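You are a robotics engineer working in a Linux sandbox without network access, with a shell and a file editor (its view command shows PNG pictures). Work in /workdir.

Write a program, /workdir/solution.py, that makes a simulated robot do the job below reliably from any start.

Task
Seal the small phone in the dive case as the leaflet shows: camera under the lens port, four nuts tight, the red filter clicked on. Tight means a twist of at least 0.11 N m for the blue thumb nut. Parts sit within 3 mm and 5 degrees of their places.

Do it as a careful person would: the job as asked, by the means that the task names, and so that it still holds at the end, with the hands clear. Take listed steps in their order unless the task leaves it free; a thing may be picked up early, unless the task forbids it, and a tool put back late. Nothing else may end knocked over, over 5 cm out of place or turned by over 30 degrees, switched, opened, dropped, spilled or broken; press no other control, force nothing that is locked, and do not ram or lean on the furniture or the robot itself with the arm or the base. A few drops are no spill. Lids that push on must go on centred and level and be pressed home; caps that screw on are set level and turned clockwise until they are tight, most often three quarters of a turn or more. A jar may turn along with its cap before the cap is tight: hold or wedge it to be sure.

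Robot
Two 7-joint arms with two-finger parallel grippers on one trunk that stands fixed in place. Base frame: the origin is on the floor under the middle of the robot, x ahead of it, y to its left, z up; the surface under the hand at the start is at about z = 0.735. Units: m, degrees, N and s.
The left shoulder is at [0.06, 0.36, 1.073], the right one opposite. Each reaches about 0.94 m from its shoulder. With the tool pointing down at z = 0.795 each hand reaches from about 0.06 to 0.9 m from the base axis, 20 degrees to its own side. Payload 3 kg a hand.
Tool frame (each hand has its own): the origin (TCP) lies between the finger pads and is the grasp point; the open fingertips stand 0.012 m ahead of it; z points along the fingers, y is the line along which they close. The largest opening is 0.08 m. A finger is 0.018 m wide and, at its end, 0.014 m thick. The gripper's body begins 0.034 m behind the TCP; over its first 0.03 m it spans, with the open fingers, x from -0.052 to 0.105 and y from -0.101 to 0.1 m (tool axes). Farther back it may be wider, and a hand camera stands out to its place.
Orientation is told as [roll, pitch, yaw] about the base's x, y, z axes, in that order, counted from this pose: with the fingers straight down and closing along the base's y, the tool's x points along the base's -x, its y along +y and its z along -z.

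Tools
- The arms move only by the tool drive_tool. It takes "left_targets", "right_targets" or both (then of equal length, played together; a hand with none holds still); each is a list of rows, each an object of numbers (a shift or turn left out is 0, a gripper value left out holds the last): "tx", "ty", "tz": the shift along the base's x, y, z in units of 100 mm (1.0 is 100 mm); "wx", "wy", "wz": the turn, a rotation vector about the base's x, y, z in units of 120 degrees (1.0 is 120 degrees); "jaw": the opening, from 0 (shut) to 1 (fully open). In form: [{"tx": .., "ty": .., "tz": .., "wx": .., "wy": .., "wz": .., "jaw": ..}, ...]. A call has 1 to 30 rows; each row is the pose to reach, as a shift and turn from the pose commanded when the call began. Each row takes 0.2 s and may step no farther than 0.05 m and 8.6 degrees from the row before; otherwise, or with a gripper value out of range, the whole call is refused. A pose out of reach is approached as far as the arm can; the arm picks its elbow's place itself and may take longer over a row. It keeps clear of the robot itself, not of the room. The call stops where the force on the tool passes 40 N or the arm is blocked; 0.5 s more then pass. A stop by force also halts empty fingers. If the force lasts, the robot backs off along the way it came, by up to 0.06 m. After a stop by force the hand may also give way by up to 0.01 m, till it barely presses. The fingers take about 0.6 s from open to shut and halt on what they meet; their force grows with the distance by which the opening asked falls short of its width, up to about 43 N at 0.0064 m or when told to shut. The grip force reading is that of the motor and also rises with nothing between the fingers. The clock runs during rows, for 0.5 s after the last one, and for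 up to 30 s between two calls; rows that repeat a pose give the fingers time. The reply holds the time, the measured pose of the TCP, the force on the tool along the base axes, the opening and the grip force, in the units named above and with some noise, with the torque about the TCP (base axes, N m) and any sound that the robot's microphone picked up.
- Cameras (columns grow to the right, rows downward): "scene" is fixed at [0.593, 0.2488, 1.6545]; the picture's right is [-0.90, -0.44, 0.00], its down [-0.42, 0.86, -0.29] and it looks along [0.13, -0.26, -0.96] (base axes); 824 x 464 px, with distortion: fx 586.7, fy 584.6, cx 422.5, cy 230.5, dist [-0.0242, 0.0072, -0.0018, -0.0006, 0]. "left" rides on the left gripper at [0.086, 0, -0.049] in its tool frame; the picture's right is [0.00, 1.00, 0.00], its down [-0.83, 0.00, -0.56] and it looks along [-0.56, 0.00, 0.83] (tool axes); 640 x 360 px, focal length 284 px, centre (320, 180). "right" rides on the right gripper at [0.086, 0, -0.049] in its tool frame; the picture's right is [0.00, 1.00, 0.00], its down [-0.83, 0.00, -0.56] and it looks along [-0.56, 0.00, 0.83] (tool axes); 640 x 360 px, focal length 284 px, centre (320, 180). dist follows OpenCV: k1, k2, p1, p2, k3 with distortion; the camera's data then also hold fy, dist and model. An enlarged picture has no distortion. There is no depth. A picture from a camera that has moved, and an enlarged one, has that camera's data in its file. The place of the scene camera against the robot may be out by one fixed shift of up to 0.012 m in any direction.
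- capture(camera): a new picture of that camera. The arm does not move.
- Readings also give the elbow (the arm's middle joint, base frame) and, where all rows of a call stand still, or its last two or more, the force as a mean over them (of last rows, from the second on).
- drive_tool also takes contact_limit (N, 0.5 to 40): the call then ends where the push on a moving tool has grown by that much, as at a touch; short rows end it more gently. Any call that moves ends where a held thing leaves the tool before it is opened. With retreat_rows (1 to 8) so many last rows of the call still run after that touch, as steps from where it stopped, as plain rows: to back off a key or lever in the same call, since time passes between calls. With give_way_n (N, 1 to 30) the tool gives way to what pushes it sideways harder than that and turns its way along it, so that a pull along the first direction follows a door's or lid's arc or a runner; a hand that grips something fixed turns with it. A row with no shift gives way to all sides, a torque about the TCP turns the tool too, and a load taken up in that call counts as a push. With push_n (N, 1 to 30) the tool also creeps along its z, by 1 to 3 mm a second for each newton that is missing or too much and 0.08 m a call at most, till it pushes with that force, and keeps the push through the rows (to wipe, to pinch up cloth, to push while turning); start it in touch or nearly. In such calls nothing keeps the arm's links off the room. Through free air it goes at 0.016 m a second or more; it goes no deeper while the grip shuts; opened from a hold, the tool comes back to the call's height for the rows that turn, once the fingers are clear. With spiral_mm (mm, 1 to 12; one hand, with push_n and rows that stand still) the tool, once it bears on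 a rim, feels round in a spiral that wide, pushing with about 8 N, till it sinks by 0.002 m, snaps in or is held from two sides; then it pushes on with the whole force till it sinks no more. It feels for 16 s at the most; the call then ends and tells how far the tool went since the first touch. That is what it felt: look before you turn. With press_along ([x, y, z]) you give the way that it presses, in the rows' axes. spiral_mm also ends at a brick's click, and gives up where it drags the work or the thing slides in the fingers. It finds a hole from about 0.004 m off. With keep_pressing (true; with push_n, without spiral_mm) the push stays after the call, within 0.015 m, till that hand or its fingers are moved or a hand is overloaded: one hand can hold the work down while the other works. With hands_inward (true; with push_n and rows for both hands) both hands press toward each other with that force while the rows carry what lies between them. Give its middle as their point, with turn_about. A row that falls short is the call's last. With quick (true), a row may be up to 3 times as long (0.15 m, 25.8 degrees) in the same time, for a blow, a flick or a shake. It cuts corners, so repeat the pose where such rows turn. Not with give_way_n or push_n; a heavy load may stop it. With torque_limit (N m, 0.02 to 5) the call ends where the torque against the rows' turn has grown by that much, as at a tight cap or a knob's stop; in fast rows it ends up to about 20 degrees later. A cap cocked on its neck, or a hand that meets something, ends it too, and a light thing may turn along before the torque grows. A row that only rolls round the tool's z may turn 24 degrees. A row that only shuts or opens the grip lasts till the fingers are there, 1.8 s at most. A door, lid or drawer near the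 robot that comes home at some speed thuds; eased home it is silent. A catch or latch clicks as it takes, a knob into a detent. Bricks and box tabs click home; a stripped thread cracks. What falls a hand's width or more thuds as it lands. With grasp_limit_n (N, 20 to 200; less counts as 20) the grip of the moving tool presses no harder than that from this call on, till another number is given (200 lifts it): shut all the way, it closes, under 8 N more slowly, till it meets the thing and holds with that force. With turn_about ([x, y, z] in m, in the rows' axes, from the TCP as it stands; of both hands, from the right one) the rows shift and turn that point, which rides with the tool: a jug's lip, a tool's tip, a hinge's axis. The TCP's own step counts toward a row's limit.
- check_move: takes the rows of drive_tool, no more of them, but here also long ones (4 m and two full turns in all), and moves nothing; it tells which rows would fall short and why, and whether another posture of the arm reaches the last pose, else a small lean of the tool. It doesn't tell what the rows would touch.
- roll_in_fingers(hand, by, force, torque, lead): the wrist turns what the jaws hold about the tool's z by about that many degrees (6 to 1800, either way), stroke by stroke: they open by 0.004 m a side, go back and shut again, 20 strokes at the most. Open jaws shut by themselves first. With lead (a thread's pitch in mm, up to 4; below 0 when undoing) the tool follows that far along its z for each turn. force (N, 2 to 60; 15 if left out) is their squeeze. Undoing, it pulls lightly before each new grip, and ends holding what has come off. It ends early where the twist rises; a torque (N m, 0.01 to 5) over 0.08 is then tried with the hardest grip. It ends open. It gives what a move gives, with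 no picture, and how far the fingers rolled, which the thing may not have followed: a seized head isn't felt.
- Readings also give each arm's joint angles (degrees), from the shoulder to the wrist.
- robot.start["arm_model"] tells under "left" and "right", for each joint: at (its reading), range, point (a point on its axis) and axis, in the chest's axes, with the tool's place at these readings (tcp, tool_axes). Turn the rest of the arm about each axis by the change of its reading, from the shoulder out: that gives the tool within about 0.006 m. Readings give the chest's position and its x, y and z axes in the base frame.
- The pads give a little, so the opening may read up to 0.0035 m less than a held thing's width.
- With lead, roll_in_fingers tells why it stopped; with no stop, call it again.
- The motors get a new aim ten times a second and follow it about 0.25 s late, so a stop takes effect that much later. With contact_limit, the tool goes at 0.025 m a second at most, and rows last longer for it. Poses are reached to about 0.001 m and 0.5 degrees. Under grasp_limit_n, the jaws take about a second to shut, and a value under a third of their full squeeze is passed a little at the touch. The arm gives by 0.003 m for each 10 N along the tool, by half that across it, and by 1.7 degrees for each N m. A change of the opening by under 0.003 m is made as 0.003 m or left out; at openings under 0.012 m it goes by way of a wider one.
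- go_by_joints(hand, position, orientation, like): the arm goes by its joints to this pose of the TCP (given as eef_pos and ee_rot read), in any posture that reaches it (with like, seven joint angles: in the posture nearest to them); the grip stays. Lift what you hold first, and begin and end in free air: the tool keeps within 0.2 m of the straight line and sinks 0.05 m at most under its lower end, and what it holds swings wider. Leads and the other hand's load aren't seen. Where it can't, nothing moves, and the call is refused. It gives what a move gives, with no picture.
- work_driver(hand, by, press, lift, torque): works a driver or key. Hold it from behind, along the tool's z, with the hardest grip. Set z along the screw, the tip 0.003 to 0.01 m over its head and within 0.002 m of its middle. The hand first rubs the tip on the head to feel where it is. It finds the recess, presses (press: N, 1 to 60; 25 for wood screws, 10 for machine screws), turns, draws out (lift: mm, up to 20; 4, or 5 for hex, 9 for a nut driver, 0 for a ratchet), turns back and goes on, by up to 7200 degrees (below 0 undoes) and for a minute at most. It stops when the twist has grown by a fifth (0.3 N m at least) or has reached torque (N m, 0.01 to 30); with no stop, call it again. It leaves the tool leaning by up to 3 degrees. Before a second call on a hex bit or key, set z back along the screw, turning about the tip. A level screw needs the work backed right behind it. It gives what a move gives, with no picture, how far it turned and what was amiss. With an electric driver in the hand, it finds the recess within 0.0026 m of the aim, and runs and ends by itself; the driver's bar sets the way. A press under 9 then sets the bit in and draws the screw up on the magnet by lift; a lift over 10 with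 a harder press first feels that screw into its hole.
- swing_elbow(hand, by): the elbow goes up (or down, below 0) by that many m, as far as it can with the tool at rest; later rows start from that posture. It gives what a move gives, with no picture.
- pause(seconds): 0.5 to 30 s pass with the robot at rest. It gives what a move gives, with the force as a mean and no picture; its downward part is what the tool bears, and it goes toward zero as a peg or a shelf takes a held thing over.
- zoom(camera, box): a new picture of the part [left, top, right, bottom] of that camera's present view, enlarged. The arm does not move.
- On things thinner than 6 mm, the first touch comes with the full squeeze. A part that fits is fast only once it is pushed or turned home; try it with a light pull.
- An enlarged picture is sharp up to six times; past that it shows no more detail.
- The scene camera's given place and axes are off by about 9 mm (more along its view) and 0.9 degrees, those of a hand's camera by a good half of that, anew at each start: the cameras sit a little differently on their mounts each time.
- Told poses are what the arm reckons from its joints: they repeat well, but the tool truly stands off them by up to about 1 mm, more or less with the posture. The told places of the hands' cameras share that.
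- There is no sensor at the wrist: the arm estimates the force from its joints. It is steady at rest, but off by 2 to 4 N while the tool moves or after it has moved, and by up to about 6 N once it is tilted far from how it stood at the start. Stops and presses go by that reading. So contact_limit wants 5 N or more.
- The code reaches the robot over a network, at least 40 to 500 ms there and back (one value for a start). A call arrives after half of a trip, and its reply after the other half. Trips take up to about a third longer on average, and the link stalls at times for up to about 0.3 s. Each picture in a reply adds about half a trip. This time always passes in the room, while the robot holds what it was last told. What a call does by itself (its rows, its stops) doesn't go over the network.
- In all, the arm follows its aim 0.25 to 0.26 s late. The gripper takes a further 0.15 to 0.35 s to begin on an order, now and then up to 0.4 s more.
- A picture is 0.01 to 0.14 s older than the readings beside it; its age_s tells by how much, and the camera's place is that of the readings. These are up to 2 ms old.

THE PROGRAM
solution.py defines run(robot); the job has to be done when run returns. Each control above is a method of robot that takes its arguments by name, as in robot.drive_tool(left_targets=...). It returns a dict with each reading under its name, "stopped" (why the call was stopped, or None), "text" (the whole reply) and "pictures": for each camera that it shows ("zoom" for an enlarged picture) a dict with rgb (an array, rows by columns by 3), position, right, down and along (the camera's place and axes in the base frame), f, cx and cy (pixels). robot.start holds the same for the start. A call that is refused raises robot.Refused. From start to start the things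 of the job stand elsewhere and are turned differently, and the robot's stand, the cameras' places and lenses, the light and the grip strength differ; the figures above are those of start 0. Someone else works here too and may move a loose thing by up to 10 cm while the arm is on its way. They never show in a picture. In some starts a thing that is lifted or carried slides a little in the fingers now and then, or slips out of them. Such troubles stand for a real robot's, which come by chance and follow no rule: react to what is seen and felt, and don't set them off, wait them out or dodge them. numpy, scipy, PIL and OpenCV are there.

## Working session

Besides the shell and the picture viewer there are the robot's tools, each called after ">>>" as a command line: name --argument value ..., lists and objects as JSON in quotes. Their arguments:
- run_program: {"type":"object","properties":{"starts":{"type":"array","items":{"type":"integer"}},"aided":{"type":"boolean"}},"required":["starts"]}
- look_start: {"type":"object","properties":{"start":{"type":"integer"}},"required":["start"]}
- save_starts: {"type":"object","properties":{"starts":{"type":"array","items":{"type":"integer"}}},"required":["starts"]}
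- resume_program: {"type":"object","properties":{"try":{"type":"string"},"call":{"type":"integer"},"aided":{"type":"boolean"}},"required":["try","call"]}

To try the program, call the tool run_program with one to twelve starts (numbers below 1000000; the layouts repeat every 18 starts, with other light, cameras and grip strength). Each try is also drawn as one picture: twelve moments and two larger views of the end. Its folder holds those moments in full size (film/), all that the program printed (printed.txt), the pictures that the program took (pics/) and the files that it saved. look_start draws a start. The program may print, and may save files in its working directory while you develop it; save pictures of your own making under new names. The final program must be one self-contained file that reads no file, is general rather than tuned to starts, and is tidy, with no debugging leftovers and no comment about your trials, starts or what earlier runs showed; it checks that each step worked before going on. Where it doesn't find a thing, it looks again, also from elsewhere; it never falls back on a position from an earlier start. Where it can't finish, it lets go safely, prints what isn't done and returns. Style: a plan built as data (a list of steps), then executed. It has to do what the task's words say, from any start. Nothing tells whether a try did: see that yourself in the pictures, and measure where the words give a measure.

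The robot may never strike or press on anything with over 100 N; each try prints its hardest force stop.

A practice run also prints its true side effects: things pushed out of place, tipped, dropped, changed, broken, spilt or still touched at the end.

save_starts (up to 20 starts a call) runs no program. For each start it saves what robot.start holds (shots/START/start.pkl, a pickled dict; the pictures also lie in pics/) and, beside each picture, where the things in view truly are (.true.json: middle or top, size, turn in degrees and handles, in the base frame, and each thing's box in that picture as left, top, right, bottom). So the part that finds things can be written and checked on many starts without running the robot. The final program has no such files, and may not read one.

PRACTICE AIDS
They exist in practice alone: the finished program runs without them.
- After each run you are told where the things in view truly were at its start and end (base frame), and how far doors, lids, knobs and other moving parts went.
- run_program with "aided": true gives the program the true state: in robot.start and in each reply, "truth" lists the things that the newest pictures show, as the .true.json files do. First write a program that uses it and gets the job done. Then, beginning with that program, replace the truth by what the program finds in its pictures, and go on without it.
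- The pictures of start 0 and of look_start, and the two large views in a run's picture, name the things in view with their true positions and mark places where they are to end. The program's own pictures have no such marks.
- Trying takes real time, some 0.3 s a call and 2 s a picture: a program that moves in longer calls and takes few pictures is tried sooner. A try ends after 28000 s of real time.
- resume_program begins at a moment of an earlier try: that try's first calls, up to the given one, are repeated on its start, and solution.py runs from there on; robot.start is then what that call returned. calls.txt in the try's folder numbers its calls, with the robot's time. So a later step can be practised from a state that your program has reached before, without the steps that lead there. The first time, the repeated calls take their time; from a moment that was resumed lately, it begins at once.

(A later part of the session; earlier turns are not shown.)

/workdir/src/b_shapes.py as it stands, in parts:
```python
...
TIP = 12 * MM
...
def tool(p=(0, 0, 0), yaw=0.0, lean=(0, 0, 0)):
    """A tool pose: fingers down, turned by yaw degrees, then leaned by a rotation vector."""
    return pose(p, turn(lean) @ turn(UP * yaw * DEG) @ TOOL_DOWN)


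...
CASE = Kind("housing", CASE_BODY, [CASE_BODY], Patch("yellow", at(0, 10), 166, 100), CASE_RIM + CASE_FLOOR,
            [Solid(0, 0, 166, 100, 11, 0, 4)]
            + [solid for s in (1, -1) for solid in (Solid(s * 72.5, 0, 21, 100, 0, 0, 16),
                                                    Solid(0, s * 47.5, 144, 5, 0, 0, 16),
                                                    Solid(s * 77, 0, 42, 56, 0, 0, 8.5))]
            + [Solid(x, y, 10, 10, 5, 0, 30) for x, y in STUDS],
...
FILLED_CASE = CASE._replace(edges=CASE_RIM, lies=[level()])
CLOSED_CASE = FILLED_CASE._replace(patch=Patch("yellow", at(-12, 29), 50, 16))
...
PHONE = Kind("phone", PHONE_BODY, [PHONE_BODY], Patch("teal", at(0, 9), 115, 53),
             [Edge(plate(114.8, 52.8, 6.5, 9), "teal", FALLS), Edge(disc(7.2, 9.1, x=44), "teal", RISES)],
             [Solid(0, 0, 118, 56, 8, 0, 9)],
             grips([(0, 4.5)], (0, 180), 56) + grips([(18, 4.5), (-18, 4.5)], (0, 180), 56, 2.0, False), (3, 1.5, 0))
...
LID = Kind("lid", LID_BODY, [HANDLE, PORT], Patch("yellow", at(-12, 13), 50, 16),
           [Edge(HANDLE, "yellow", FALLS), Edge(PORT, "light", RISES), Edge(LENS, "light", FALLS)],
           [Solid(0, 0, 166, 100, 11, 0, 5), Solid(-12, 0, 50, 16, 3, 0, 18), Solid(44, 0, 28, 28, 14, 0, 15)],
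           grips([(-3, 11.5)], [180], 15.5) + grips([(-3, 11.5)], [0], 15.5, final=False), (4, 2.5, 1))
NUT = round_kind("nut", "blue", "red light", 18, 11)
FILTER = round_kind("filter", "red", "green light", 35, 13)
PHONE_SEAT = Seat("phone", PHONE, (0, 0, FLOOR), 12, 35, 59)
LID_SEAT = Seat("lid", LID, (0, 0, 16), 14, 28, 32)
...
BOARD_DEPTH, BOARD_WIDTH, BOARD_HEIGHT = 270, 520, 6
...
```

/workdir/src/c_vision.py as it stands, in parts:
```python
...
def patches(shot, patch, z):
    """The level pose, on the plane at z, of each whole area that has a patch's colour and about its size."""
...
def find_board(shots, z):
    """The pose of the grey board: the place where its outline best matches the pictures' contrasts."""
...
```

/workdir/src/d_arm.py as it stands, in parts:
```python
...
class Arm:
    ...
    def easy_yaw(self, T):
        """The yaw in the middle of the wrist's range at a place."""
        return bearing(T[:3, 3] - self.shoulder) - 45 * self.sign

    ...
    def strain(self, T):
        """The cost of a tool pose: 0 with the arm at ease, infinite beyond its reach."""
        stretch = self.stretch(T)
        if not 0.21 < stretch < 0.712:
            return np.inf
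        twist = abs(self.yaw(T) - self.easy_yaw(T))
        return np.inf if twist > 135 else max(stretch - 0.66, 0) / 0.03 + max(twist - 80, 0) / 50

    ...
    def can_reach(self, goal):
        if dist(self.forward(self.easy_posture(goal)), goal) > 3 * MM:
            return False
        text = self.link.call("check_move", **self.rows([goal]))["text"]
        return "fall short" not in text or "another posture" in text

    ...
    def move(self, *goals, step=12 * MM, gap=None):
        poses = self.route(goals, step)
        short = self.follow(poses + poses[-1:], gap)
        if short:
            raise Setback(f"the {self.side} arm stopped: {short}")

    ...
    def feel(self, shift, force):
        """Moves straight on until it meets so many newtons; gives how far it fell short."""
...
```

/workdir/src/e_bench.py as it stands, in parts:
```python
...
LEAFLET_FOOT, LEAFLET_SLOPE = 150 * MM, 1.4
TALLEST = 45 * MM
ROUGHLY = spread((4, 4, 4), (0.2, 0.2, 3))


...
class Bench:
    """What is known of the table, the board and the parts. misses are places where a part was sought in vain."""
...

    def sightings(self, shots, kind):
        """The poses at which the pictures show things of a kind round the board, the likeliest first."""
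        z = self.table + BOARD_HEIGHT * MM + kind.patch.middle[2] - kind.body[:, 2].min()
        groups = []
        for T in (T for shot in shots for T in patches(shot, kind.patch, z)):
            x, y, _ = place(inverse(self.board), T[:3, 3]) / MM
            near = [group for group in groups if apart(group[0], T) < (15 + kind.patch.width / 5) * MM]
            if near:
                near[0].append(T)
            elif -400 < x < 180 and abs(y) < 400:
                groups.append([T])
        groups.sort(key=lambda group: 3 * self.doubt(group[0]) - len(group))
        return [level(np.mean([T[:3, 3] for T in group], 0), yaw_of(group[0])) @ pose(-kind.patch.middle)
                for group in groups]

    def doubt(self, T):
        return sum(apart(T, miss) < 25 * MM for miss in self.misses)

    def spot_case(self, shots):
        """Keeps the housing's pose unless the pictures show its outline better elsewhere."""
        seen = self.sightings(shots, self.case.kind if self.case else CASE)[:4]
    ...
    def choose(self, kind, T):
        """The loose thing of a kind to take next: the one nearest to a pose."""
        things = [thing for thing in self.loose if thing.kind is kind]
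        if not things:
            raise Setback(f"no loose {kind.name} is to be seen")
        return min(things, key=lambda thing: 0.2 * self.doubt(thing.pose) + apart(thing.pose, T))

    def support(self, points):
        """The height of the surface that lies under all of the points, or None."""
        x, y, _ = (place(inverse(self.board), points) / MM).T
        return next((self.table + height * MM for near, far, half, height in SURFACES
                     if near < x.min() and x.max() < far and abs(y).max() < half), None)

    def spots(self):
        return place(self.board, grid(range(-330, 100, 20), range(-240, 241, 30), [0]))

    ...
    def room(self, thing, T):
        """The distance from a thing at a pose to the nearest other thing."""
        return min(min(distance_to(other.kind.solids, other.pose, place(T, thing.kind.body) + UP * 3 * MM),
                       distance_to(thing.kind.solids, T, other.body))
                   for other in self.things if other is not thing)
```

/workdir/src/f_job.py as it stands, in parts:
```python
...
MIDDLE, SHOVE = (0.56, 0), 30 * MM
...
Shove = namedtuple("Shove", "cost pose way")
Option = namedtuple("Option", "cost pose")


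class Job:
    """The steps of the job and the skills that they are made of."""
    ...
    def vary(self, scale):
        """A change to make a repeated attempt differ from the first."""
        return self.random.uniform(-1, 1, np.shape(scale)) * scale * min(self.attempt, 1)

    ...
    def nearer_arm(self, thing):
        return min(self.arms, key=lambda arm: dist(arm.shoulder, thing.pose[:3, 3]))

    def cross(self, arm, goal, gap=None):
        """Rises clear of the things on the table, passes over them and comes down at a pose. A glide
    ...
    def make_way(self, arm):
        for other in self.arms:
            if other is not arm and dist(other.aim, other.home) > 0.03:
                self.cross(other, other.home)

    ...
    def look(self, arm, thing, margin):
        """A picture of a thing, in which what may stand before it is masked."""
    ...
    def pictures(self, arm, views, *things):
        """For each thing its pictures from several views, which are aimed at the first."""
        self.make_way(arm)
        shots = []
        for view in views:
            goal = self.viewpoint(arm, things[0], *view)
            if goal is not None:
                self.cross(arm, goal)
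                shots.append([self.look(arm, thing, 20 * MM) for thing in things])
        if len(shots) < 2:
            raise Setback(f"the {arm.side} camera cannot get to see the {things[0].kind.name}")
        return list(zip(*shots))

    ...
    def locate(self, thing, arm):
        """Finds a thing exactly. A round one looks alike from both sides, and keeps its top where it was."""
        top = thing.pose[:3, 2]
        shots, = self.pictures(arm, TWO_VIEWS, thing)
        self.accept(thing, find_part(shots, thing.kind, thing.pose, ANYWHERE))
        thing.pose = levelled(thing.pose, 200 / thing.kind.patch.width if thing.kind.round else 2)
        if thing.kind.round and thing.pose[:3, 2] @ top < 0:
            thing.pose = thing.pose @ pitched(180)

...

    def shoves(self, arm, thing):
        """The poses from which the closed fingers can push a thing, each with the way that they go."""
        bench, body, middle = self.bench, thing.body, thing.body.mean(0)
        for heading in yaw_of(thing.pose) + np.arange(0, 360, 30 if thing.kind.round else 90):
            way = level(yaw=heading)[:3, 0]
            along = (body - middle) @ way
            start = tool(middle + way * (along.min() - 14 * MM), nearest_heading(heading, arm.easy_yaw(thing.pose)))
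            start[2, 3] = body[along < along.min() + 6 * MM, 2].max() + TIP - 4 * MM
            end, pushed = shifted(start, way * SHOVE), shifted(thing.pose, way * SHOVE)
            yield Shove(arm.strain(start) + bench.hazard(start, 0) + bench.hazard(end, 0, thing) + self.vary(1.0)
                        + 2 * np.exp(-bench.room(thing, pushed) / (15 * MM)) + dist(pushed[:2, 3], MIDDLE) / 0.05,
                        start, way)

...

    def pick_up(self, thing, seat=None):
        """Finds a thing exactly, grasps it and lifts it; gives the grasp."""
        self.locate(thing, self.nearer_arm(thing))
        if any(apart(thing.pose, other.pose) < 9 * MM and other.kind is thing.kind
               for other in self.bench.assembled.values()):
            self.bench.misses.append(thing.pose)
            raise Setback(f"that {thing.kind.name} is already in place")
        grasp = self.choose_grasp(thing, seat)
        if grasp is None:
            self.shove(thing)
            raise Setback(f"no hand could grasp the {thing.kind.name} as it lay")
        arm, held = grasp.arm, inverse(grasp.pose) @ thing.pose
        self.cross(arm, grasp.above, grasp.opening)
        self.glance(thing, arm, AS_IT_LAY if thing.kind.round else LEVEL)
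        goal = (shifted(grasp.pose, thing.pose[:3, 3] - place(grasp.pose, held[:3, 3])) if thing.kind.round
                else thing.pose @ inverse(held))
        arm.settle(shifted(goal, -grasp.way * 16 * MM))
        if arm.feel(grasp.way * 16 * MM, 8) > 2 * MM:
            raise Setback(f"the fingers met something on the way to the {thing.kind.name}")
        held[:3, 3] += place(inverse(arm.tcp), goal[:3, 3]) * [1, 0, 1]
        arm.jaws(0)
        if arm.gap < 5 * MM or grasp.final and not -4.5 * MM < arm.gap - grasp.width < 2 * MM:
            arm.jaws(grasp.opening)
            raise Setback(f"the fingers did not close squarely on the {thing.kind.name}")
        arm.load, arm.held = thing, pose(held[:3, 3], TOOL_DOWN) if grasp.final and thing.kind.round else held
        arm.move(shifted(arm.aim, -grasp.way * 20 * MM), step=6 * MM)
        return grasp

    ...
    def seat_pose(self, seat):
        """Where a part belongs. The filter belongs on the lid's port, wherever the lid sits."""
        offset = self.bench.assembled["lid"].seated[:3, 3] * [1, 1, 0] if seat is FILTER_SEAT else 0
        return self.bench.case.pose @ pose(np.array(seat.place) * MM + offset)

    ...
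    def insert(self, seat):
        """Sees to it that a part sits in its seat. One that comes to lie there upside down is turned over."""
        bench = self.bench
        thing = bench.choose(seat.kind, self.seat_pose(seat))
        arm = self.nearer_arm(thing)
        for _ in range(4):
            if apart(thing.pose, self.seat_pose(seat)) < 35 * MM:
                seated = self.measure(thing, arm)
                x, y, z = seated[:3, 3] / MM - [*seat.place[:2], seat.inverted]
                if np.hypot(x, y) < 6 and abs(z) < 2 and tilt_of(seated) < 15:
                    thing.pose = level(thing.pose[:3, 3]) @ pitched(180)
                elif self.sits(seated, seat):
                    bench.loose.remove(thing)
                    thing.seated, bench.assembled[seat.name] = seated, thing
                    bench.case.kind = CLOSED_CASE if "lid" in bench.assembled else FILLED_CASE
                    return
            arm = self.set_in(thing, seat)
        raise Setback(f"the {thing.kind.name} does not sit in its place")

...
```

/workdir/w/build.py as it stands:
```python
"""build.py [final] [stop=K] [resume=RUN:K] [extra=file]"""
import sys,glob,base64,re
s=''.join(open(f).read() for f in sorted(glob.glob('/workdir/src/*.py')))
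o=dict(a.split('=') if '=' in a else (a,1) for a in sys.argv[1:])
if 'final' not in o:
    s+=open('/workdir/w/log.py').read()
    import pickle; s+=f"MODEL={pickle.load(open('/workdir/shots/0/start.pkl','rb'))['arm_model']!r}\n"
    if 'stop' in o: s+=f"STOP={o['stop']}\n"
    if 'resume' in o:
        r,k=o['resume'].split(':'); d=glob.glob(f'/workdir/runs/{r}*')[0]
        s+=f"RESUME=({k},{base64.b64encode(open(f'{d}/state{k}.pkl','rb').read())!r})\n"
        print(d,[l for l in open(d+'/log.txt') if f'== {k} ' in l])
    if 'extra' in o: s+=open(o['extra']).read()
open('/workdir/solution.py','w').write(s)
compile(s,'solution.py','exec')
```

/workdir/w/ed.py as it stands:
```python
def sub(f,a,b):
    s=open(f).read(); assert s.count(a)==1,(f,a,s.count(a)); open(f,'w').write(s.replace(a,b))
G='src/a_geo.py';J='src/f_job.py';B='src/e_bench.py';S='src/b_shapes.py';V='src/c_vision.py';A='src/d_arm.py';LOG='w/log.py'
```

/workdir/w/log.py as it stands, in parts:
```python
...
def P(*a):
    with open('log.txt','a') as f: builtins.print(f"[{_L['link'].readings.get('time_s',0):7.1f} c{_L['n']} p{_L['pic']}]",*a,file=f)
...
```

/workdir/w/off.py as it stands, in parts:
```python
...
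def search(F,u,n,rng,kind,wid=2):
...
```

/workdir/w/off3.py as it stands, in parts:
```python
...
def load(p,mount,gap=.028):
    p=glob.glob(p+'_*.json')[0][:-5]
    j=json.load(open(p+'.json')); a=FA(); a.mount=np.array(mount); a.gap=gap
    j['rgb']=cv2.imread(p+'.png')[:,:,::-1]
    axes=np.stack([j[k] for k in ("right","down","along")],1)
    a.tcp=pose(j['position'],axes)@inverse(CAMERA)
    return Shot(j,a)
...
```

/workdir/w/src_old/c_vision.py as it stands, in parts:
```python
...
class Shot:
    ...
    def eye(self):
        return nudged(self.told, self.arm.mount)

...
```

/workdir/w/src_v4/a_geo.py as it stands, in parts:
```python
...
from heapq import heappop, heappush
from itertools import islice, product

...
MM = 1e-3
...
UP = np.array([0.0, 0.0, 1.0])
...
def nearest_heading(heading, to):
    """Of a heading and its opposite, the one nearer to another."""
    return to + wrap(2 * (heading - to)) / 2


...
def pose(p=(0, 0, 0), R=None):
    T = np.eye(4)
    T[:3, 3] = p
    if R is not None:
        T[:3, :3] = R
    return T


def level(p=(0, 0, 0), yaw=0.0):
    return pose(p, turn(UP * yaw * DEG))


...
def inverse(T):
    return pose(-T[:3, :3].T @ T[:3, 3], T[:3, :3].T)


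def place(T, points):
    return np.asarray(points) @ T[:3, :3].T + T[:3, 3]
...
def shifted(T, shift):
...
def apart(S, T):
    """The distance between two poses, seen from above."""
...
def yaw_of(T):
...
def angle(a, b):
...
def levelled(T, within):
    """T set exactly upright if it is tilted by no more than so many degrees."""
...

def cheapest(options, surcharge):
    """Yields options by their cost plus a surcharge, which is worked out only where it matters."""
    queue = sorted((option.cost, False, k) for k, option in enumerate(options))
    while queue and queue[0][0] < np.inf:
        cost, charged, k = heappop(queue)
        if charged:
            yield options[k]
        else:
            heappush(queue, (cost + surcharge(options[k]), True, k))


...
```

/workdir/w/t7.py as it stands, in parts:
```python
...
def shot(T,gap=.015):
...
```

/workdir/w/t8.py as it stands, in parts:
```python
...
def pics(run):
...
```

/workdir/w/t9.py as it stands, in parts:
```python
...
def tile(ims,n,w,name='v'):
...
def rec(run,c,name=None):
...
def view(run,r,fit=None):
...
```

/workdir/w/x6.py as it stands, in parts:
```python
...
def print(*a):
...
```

View /workdir/w/v.png

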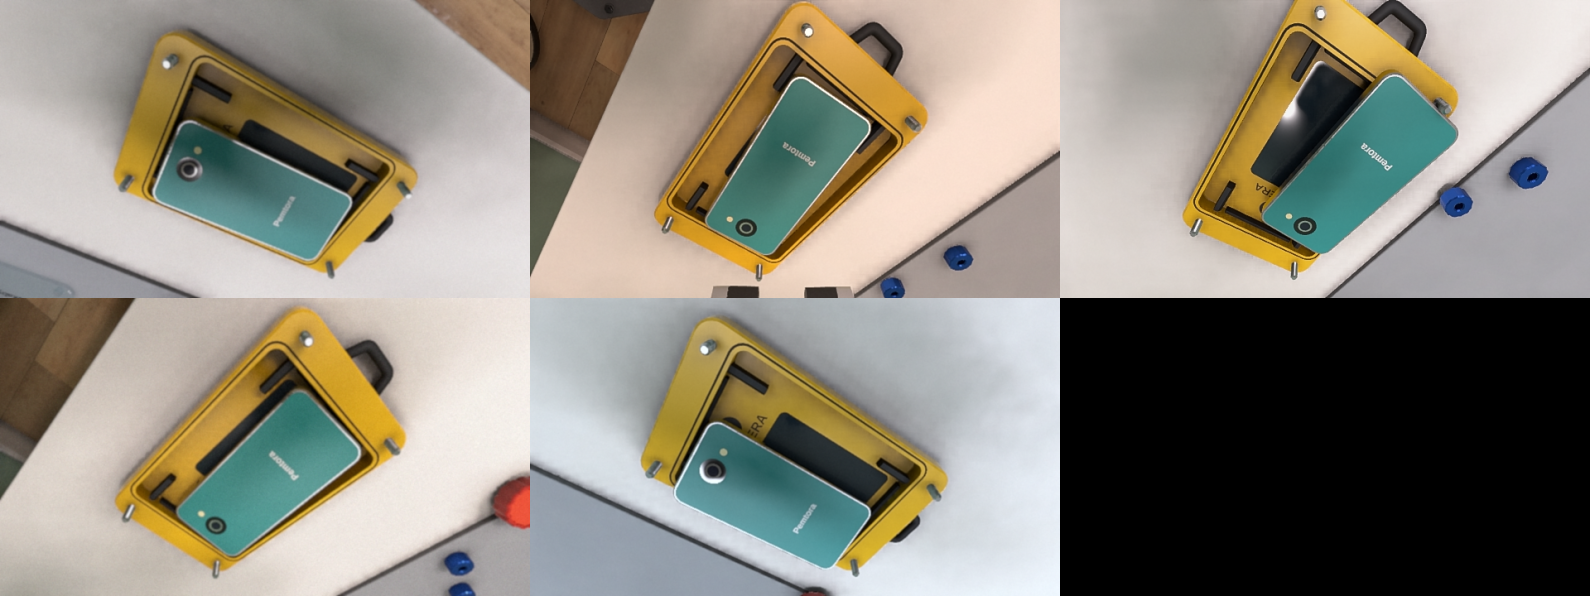

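```bash
cd /workdir && for s in 2 3 12; do echo start $s; tac runs/038_start$s/log.txt | sed '/DROP/q' | tac | grep -E "DROP|Setback|fit (nut|filter)|measured|grasp |put " | sed "s/Setback at '.*': //;s/ | d .*//" | cut -c10-130 | head -$([ $s = 3 ] && echo 34 || echo 12); done; for s in 2 3 6 12 14; do echo start $s;  grep -E "DROP|Setback" runs/038_start$s/log.txt | sed "s/Setback at '.*': //;s/.*\] *DROP/DROP/;s/^\[[^]]*\] //" | grep -v purpose | uniq -c | cut -c6-70 | tr '\n' ';'; done
```

```text
start 2
c991 p242]   DROP ('filter', 6) [ 7. 40. -0.]
c992 p242] dropped on purpose
c1026 p254]   fit filter q 0.31 [398.2  -9.5 748.9] yaw -161.5 tilt 38.8
c1026 p254] the filter is not seen where it should be
c1061 p266]   fit filter q 0.31 [397.9 -12.4 752.5] yaw 47.9 tilt 13.2
c1061 p266] the filter is not seen where it should be
c1096 p278]   fit filter q 0.30 [401.3 -13.2 750. ] yaw 44.4 tilt 21.6
c1096 p278] the filter is not seen where it should be
c1131 p290]   fit filter q 0.37 [398.  -18.8 757. ] yaw -73.9 tilt 29.2
c1131 p290] the filter is not seen where it should be
c1166 p302]   fit filter q 0.32 [401.9 -22.5 754.4] yaw -67.2 tilt 33.6
c1166 p302] the filter is not seen where it should be
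start 3
c1072 p269]   DROP ('filter', 6) [ 7.  4. -0.]
c1073 p269] dropped on purpose
c1106 p281]   fit filter q 0.63 [477.6 -24.  750.8] yaw 21.2 tilt 42.3
c1112 p282]   fit filter q 0.54 [479.1 -24.7 749.4] yaw 20.9 tilt 42.3
c1116 p282]   grasp filter right cost 1.3 final True lean 42 yaw -15 stretch 0.590 open 47 gap 34.1 grip 27.0 held [-0.3 
c1120 p283]   fit filter q 0.99 [414.9 -52.4 809.3] yaw 86.5 tilt 8.8
c1121 p284] the filter has turned in the fingers
c1129 p284]   put filter [549.1  -5.7 748.2] yaw 120.0 tilt 1.4 lean 8
c1162 p296]   fit filter q 0.66 [549.9  -6.4 746.4] yaw 123.3 tilt 11.8
c1168 p297]   fit filter q 0.75 [550.1  -6.  746.3] yaw 124.4 tilt 11.8
c1172 p297]   grasp filter right cost 1.3 final True lean 12 yaw 63 stretch 0.564 open 47 gap 34.3 grip 27.0 held [ 0.7  
c1175 p298]   fit filter q 0.80 [415.4 -51.4 812.6] yaw 86.2 tilt 12.1
c1176 p299] the filter has turned in the fingers
c1184 p299]   put filter [570.1  -5.5 748.5] yaw 90.0 tilt 2.8 lean 15
c1217 p311]   fit filter q 0.69 [570.1  -5.5 745.1] yaw -117.1 tilt 30.7
c1223 p312]   fit filter q 0.39 [571.9  -4.  746.4] yaw -116.2 tilt 30.7
c1227 p312]   grasp filter right cost 5.8 final False lean 23 yaw 46 stretch 0.488 open 47 gap 34.3 grip 27.2 held [ 5.2 
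c1235 p312]   put filter [549.   -5.9 747.8] yaw -45.0 tilt 0.0 lean 8
c1242 p314]   fit filter q 0.72 [552.9 -10.8 746.4] yaw -31.6 tilt 10.3
c1247 p315]   fit filter q 0.63 [552.1 -10.7 746.3] yaw -31.4 tilt 10.3
c1251 p315]   grasp filter right cost 0.5 final True lean 10 yaw 164 stretch 0.507 open 47 gap 34.3 grip 27.5 held [-0.  
c1254 p316]   fit filter q 0.77 [416.1 -52.3 813.2] yaw 86.5 tilt 10.4
c1255 p317] the filter has turned in the fingers
c1263 p317]   put filter [569.   -5.9 748.6] yaw 30.1 tilt 3.0 lean 8
c1296 p329]   fit filter q 0.79 [567.8  -6.7 746.6] yaw 51.9 tilt 14.4
c1302 p330]   fit filter q 0.70 [568.3  -5.8 746.3] yaw 49.6 tilt 14.4
c1306 p330]   grasp filter right cost 0.5 final True lean 14 yaw 67 stretch 0.588 open 47 gap 33.8 grip 27.2 held [0.7 0.
c1309 p331]   fit filter q 0.71 [415.  -52.4 811.1] yaw 86.3 tilt 8.2
c1310 p332] the filter has turned in the fingers
c1318 p332]   put filter [549.6  -5.7 748. ] yaw 0.1 tilt 0.8 lean 8
c1351 p344]   fit filter q 0.72 [548.9  -6.5 746.6] yaw 159.4 tilt 11.4
c1357 p345]   fit filter q 0.66 [548.4  -6.3 746.5] yaw 158.3 tilt 11.4
c1362 p345]   grasp filter right cost 0.4 final True lean 11 yaw 144 stretch 0.519 open 47 gap 34.3 grip 26.8 held [ 0.3 
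c1365 p346]   fit filter q 0.67 [415.2 -52.3 813.3] yaw 86.6 tilt 10.2
start 12
c702 p178]   DROP ('nut', 5) [48. 15. -0.]
c703 p178] dropped on purpose
c738 p190]   fit nut q 0.99 [447.7 -58.  761.5] yaw 142.3 tilt 1.0
c738 p190] that nut is already in place
c775 p202]   fit nut q 0.41 [439.4 -20.3 748.9] yaw 52.2 tilt 74.5
c775 p202] no hand could grasp the nut as it lay
c812 p214]   fit nut q 0.45 [434.9 -20.5 752.2] yaw -170.6 tilt 43.3
c812 p214] no hand could grasp the nut as it lay
c849 p226]   fit nut q 0.38 [443.1 -47.1 748.9] yaw 163.7 tilt 85.6
c849 p226] no hand could grasp the nut as it lay
c886 p238]   fit nut q 0.35 [438.3 -27.4 735. ] yaw 109.7 tilt 44.9
c886 p238] the nut is not seen where it should be
start 2
 1 DROP ('phone', 0) [76. 86. -0.]; 1 DROP ('lid', 1) [ 31. -18.  -0.]; 1 DROP ('nut', 2) [ 58. 108.  -0.]; 1 DROP ('nut', 4) [ 58. 104.  -0.]; 1 DROP ('nut', 5) [55. 45. -0.]; 1 the fingers met something on the way to the nut; 1 the filter is not seen where it should be; 1 DROP ('filter', 6) [ 7. 40. -0.]; 6 the filter is not seen where it should be;start 3
 1 DROP ('phone', 0) [71. 12. -0.]; 1 DROP ('lid', 1) [ 7. -8. -0.]; 1 DROP ('nut', 2) [44. 77. -0.]; 1 DROP ('nut', 4) [12.  7. -0.]; 1 the fingers did not close squarely on the nut; 1 DROP ('nut', 5) [72. 26. -0.]; 1 the nut slipped out of the fingers; 1 DROP ('filter', 6) [ 7.  4. -0.]; 7 the filter has turned in the fingers;start 6
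 1 DROP ('phone', 0) [73. 35. -0.]; 1 DROP ('lid', 1) [ 64. -11.  -0.]; 1 DROP ('nut', 2) [11. 29. -0.]; 1 DROP ('nut', 4) [106.  59.  -0.]; 1 DROP ('nut', 5) [80. 26. -0.]; 1 DROP ('filter', 6) [60. 82. -0.];start 12
 1 DROP ('phone', 0) [21. 33. -0.]; 1 DROP ('lid', 1) [ 21. -21.  -0.]; 1 DROP ('nut', 2) [92. 25. -0.]; 1 DROP ('nut', 4) [ 72. -12.  -0.]; 1 DROP ('nut', 5) [48. 15. -0.]; 1 that nut is already in place; 3 no hand could grasp the nut as it lay; 2 the nut is not seen where it should be; 1 no hand could grasp the nut as it lay;start 14
 1 DROP ('phone', 0) [107.  63.  -0.]; 1 DROP ('lid', 1) [ 34. -35.  -0.]; 1 DROP ('nut', 2) [27. 10. -0.]; 1 DROP ('nut', 4) [72. 50. -0.]; 1 DROP ('nut', 5) [104.  57.  -0.]; 1 DROP ('filter', 6) [43. 71. -0.];
```

```bash
cd /workdir && cat > w/t20.py <<'E'
exec(open('w/t9.py').read())
ims=[]
for s,c in ((2,1026),(3,1106),(3,1162),(3,1296),(12,738),(12,775)):
    run=f'038_start{s}'; r=rec(run,c,'find_part')[0]; ims+=view(run,r)
tile(ims,4,400)
E
python w/t20.py
```

```text
(no output)
```

View /workdir/w/v.png

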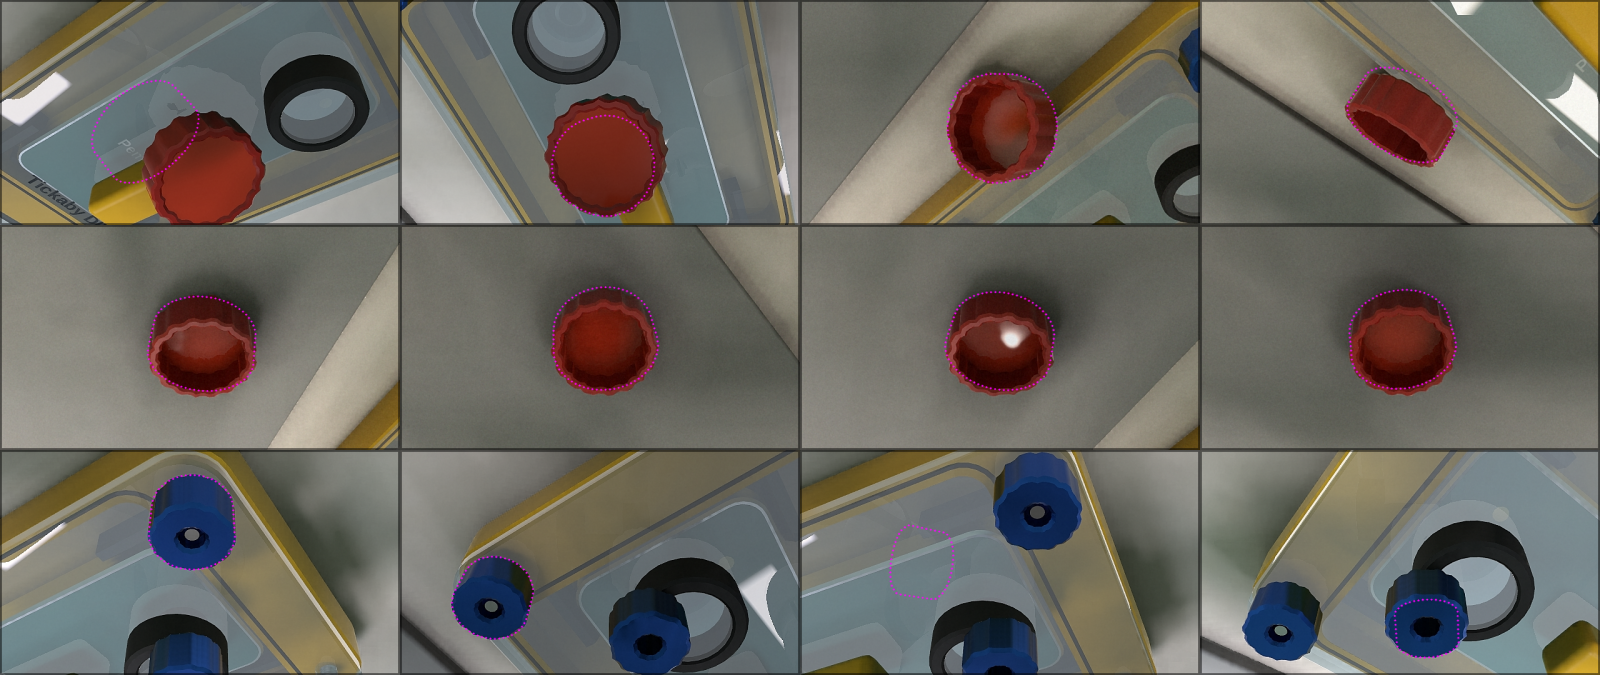

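```bash
cd /workdir && python - <<'E'
exec(open('w/ed.py').read())
s=open(B).read()
a=s.index('    def sightings(self'); b=s.index('    def doubt(self')
s=s[:a]+'''    def sightings(self, shots, kind):
        """The poses at which the pictures show things of a kind round the board, the likeliest first.
        A thing lies at the height at which the lines of sight to it agree best."""
        z = self.table + BOARD_HEIGHT * MM + kind.patch.middle[2] - kind.body[:, 2].min()
        rays = [(shot.eye[:3, 3], T) for shot in shots for T in patches(shot, kind.patch, z)
                if (abs(place(inverse(self.board), T[:3, 3])[:2] / MM - [-110, 0]) < [290, 400]).all()]
        found = []
        while rays:
            points = np.array([[T[:3, 3] + (eye - T[:3, 3]) * height / (eye[2] - z) for eye, T in rays]
                               for height in LAYERS])
            agreement = 1 - np.linalg.norm(points[:, None] - points[:, :, None], axis=3) / MM / (15 + kind.patch.width / 5)
            scores = np.maximum(agreement, 0).sum(2) - LAYERS[:, None] / 0.1
            layer, k = np.unravel_index(scores.argmax(), scores.shape)
            group = agreement[layer, k] > 0
            T = level(points[layer, group].mean(0), yaw_of(rays[k][1]))
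            found.append(Option(3 * self.doubt(T) - group.sum(), T @ pose(-kind.patch.middle)))
            rays = list(compress(rays, ~group))
        return [option.pose for option in cheapest(found)]

'''+s[b:]
open(B,'w').write(s)
sub(B,'''TALLEST = 45 * MM
''','''TALLEST = 45 * MM
LAYERS = np.arange(0, 31, 10) * MM
''')
sub(G,"from itertools import islice, product","from itertools import compress, islice, product")
sub(G,"def cheapest(options, surcharge):",'''Option = namedtuple("Option", "cost pose")


def cheapest(options, surcharge=lambda option: 0):''')
sub(J,'''Option = namedtuple("Option", "cost pose")
''','')
sub(B,'''    def spots(self):''','''    def lying(self, thing):
        """A thing's pose, set exactly level if it is nearly so, or if it is too low on a surface to be tilted."""
        if not thing.kind.round:
            return levelled(thing.pose, 2)
        surface = self.support(thing.body)
        flat = surface and abs(thing.pose[2, 3] + thing.kind.body[:, 2].min() - surface) < 2 * MM
        return levelled(thing.pose, 25 if flat else 200 / thing.kind.patch.width)

    def spots(self):''')
sub(J,"levelled(thing.pose, 200 / thing.kind.patch.width if thing.kind.round else 2)","self.bench.lying(thing)")
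sub(J,"shots.append([self.look(arm, thing, 20 * MM) for thing in things])","shots.append([self.look(arm, thing, (30 if self.attempt else 20) * MM) for thing in things])")
sub(J,'''        bench = self.bench
        thing = bench.choose(seat.kind, self.seat_pose(seat))
''','''        bench = self.bench
        if bench.case.kind is CASE:
            bench.case.kind = FILLED_CASE
        thing = bench.choose(seat.kind, self.seat_pose(seat))
''')
sub(J,'''                    bench.case.kind = CLOSED_CASE if "lid" in bench.assembled else FILLED_CASE
''','''                    if seat is LID_SEAT:
                        bench.case.kind = CLOSED_CASE
''')
s=open(J).read()
a=s.index('    def shoves(self'); b=s.index('    def pick_up(self')
s=s[:a]+'''    def shoves(self, arm, thing, toward):
        """The poses from which the closed fingers can push a thing, each with the way that they go."""
        bench, body, middle = self.bench, thing.body, thing.body.mean(0)
        for heading, bite in product(yaw_of(thing.pose) + np.arange(0, 360, 30 if thing.kind.round else 90), (4, 2)):
            way = level(yaw=heading)[:3, 0]
            along = (body - middle) @ way
            start = tool(middle + way * (along.min() - 14 * MM), nearest_heading(heading, arm.easy_yaw(thing.pose)))
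            start[2, 3] = body[along < along.min() + 6 * MM, 2].max() + TIP - bite * MM
            hazard = bench.hazard(start, 0) + bench.hazard(shifted(start, way * SHOVE), 0, thing)
            crowding = 2 * np.exp(-max(bench.room(thing, shifted(thing.pose, way * SHOVE)), 0) / (15 * MM))
            detour = angle(way[:2], toward[:2] - middle[:2]) / 45
            yield Shove(arm.strain(start) + hazard + crowding + detour - bite / 2 + self.vary(1.0), start, way)

    def shove(self, thing, seat):
        """Pushes a thing a little way: into its seat if it lies askew there, else into the open."""
        arm = self.nearer_arm(thing)
        askew = seat is PHONE_SEAT and apart(thing.pose, self.seat_pose(seat)) < 35 * MM
        self.make_way(arm)
        for shove in cheapest(list(self.shoves(arm, thing, self.seat_pose(seat)[:2, 3] if askew else MIDDLE))):
            if arm.can_reach(shove.pose):
                self.cross(arm, shifted(shove.pose, UP * 20 * MM), 0)
                if arm.feel(-UP * 20 * MM, 8) < 2 * MM:
                    arm.feel(shove.way * SHOVE, 8)
                    arm.move(shifted(arm.aim, -shove.way * 3 * MM))
                return

'''+s[b:]
open(J,'w').write(s)
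sub(J,"            self.shove(thing)\n","            self.shove(thing, seat)\n")
E
cat > w/t21.py <<'E'
# replay surveys offline: sightings old vs new
exec(open('w/t9.py').read())
import re,os
def surveys(run):
    L=[l for l in open(f'runs/{run}/log.txt')]
    for i,l in enumerate(L):
        m=re.search(r'c(\d+) p(\d+)\]   board \[',l)
        if m: yield int(m.group(1)),int(m.group(2)),l
def bench_at(run,c):
    k=max(int(m.group(2)) for l in open(f'runs/{run}/log.txt') if (m:=re.search(r'c(\d+) p\d+\] == (\d+)',l)) and int(m.group(1))<c)
    return pickle.load(open(f'runs/{run}/state{k}.pkl','rb'))
for run,cs in (('038_start12',(700,800)),('038_start2',(995,1060)),('038_start7',(181,210)),('036_start47',(0,100)),('035_start36',(0,30)),('035_start32',(50,100)),('036_start37',(400,480))):
    for c,p,l in surveys(run):
        if not cs[0]<=c<=cs[1]: continue
        st=bench_at(run,c); P=pics(run)
        sh=[load(P[n].rsplit('_',1)[0],st['mount'][0 if 'left' in P[n] else 1],.015) for n in range(p-8,p)]
        b=Bench(); b.table=st['table']; b.board=levelled(find_board(sh,b.table).pose,5)
        print(run,c,l.split('|')[1].strip()[:230])
        for kind in (CASE,PHONE,LID,NUT,FILTER): print('    ',kind.name,*[(T[:3,3]*1e3).round().astype(int) for T in b.sightings(sh,kind)],end='')
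        print()
E
python w/t21.py
```

```text
038_start12 724 housing [419.  19.]; phone [419.  19.]; lid [420.  20.]; nut [448. -58.]; nut [390.  96.]; nut [466.  88.]; nut [427. -41.]; nut [425. -20.]; filter [670. 257.]
     housing     phone     lid [423  42 751] [388 -49 741] [416  86 741]     nut [448 -59 767] [464  86 767] [420 -34 777] [390  97 757]     filter [670 257 748]
038_start12 761 housing [419.  19.]; phone [419.  19.]; lid [420.  20.]; nut [448. -58.]; nut [390.  96.]; nut [466.  87.]; nut [426. -35.]; nut [416. -14.]; filter [670. 256.]
     housing     phone     lid [422  42 751] [416  88 741] [383 -52 741]     nut [465  85 767] [421 -34 777] [447 -60 767] [390  98 757]     filter [670 256 748]
038_start12 798 housing [419.  19.]; phone [419.  19.]; lid [420.  20.]; nut [448. -58.]; nut [390.  96.]; nut [466.  87.]; nut [424. -36.]; filter [670. 256.]
     housing     phone     lid [422  42 751] [415  89 741]     nut [448 -60 767] [389  96 757] [467  87 757] [420 -34 777]     filter [670 256 748]
038_start2 1014 housing [387. -18.]; phone [387. -19.]; lid [387. -19.]; nut [418. -95.]; nut [356.  58.]; nut [432.  51.]; nut [342. -88.]; filter [391. -26.]
     housing     phone     lid [390  17 751] [369 -85 741] [381  53 741]     nut [342 -88 757] [433  53 757] [356  60 757] [420 -95 757]     filter [389 -25 768]
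038_start2 1049 housing [387. -18.]; phone [387. -19.]; lid [387. -19.]; nut [418. -95.]; nut [356.  58.]; nut [432.  51.]; nut [342. -88.]; filter [390. -27.]
     housing     phone     lid [390  17 751] [368 -84 741] [380  54 741]     nut [419 -95 757] [432  52 767] [342 -89 757] [356  59 757]     filter [389 -25 768]
038_start7 204 housing [412.   1.]; phone [438.  14.]; lid [ 699. -186.]; nut [512.  32.]; nut [525. 232.]; nut [532.  72.]; nut [780.  11.]; filter [524. 164.]
     housing [410   2 741]     phone [436  14 751]     lid [ 698 -186  741]     nut [525 232 747] [780  11 747] [512  32 747] [532  72 747]     filter [524 164 748]
036_start47 20 housing [638. -96.]; phone [622.   4.]; lid [ 655. -266.]; nut [568. 162.]; nut [739. 139.]; nut [738. -20.]; nut [518. 119.]; filter [500.  53.]
     housing [638 -96 741]     phone [622   4 741]     lid [ 655 -266  741]     nut [568 162 746] [739 139 746] [738 -20 746] [518 119 746]     filter [500  53 747]
036_start47 74 housing [642. -93.]; phone [626.   7.]; lid [ 661. -267.]; nut [571. 167.]; nut [746. 144.]; nut [744. -17.]; nut [521. 123.]; filter [503.  56.]
     housing [643 -94 741]     phone [626   7 741]     lid [ 661 -267  741]     nut [746 144 746] [571 167 746] [744 -17 746] [521 123 746]     filter [503  56 747]
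035_start36 20 housing [759.  -5.]; phone [704. 116.]; lid [ 696. -155.]; nut [619. 237.]; nut [699. 227.]; nut [674. 273.]; nut [871. 104.]; nut [666. 254.]; filter [625. -14.]
     housing [759  -5 741]     phone [704 116 741]     lid [ 696 -154  741] [ 341 -226  741]     nut [699 224 746] [669 274 756] [617 243 756] [869 101 746] [615 227 746] [667 256 746] [699 240 746] [878 116 746]     filter [625 -14 747]
035_start32 76 housing [512.  12.]; phone [689. 129.]; lid [ 652. -246.]; nut [657. -23.]; nut [667. 225.]; nut [703. 210.]; nut [769. 206.]; filter [619. 245.]
     housing [515  12 740]     phone [689 129 740]     lid [ 652 -246  740]     nut [657 -23 745] [703 210 745] [667 225 745] [769 206 745]     filter [619 245 746]
036_start37 474 housing [468.  12.]; phone [468.  12.]; lid [469.  12.]; nut [503. -63.]; nut [693. 165.]; nut [804. 214.]; nut [887.  56.]; filter [643. 218.]
     housing     phone     lid [471  36 751] [452 -63 741] [471 -60 741] [417 -52 741]     nut [693 165 746] [804 214 746] [503 -63 766] [887  56 746]     filter [643 218 747]
```

```bash
cd /workdir && python - <<'E'
exec(open('w/ed.py').read())
sub(B,'''            agreement = 1 - np.linalg.norm(points[:, None] - points[:, :, None], axis=3) / MM / (15 + kind.patch.width / 5)
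''','''            gaps = np.linalg.norm(points[:, None] - points[:, :, None], axis=3) / MM
            agreement = 1 - gaps / (15 + kind.patch.width / 5)
''')
E
python w/build.py extra=w/x6.py
cat > w/sb.sh <<'E'
for d in runs/$1*; do echo -n "${d#*start}: ";  grep -E "DROP|Setback|Done|Not done" $d/log.txt | sed "s/Setback at '.*': //;s/.*\] *DROP ('\([a-z]*\).*/[\1]/;s/^\[[^]]*c[0-9]* p[0-9]*\] //;s/the //g" | grep -v purpose | cut -c1-40 | uniq -c | sed 's/^ *1 //;s/^ *//' | tr '\n' ';'; echo; done
E
```

```text
(no output)
```

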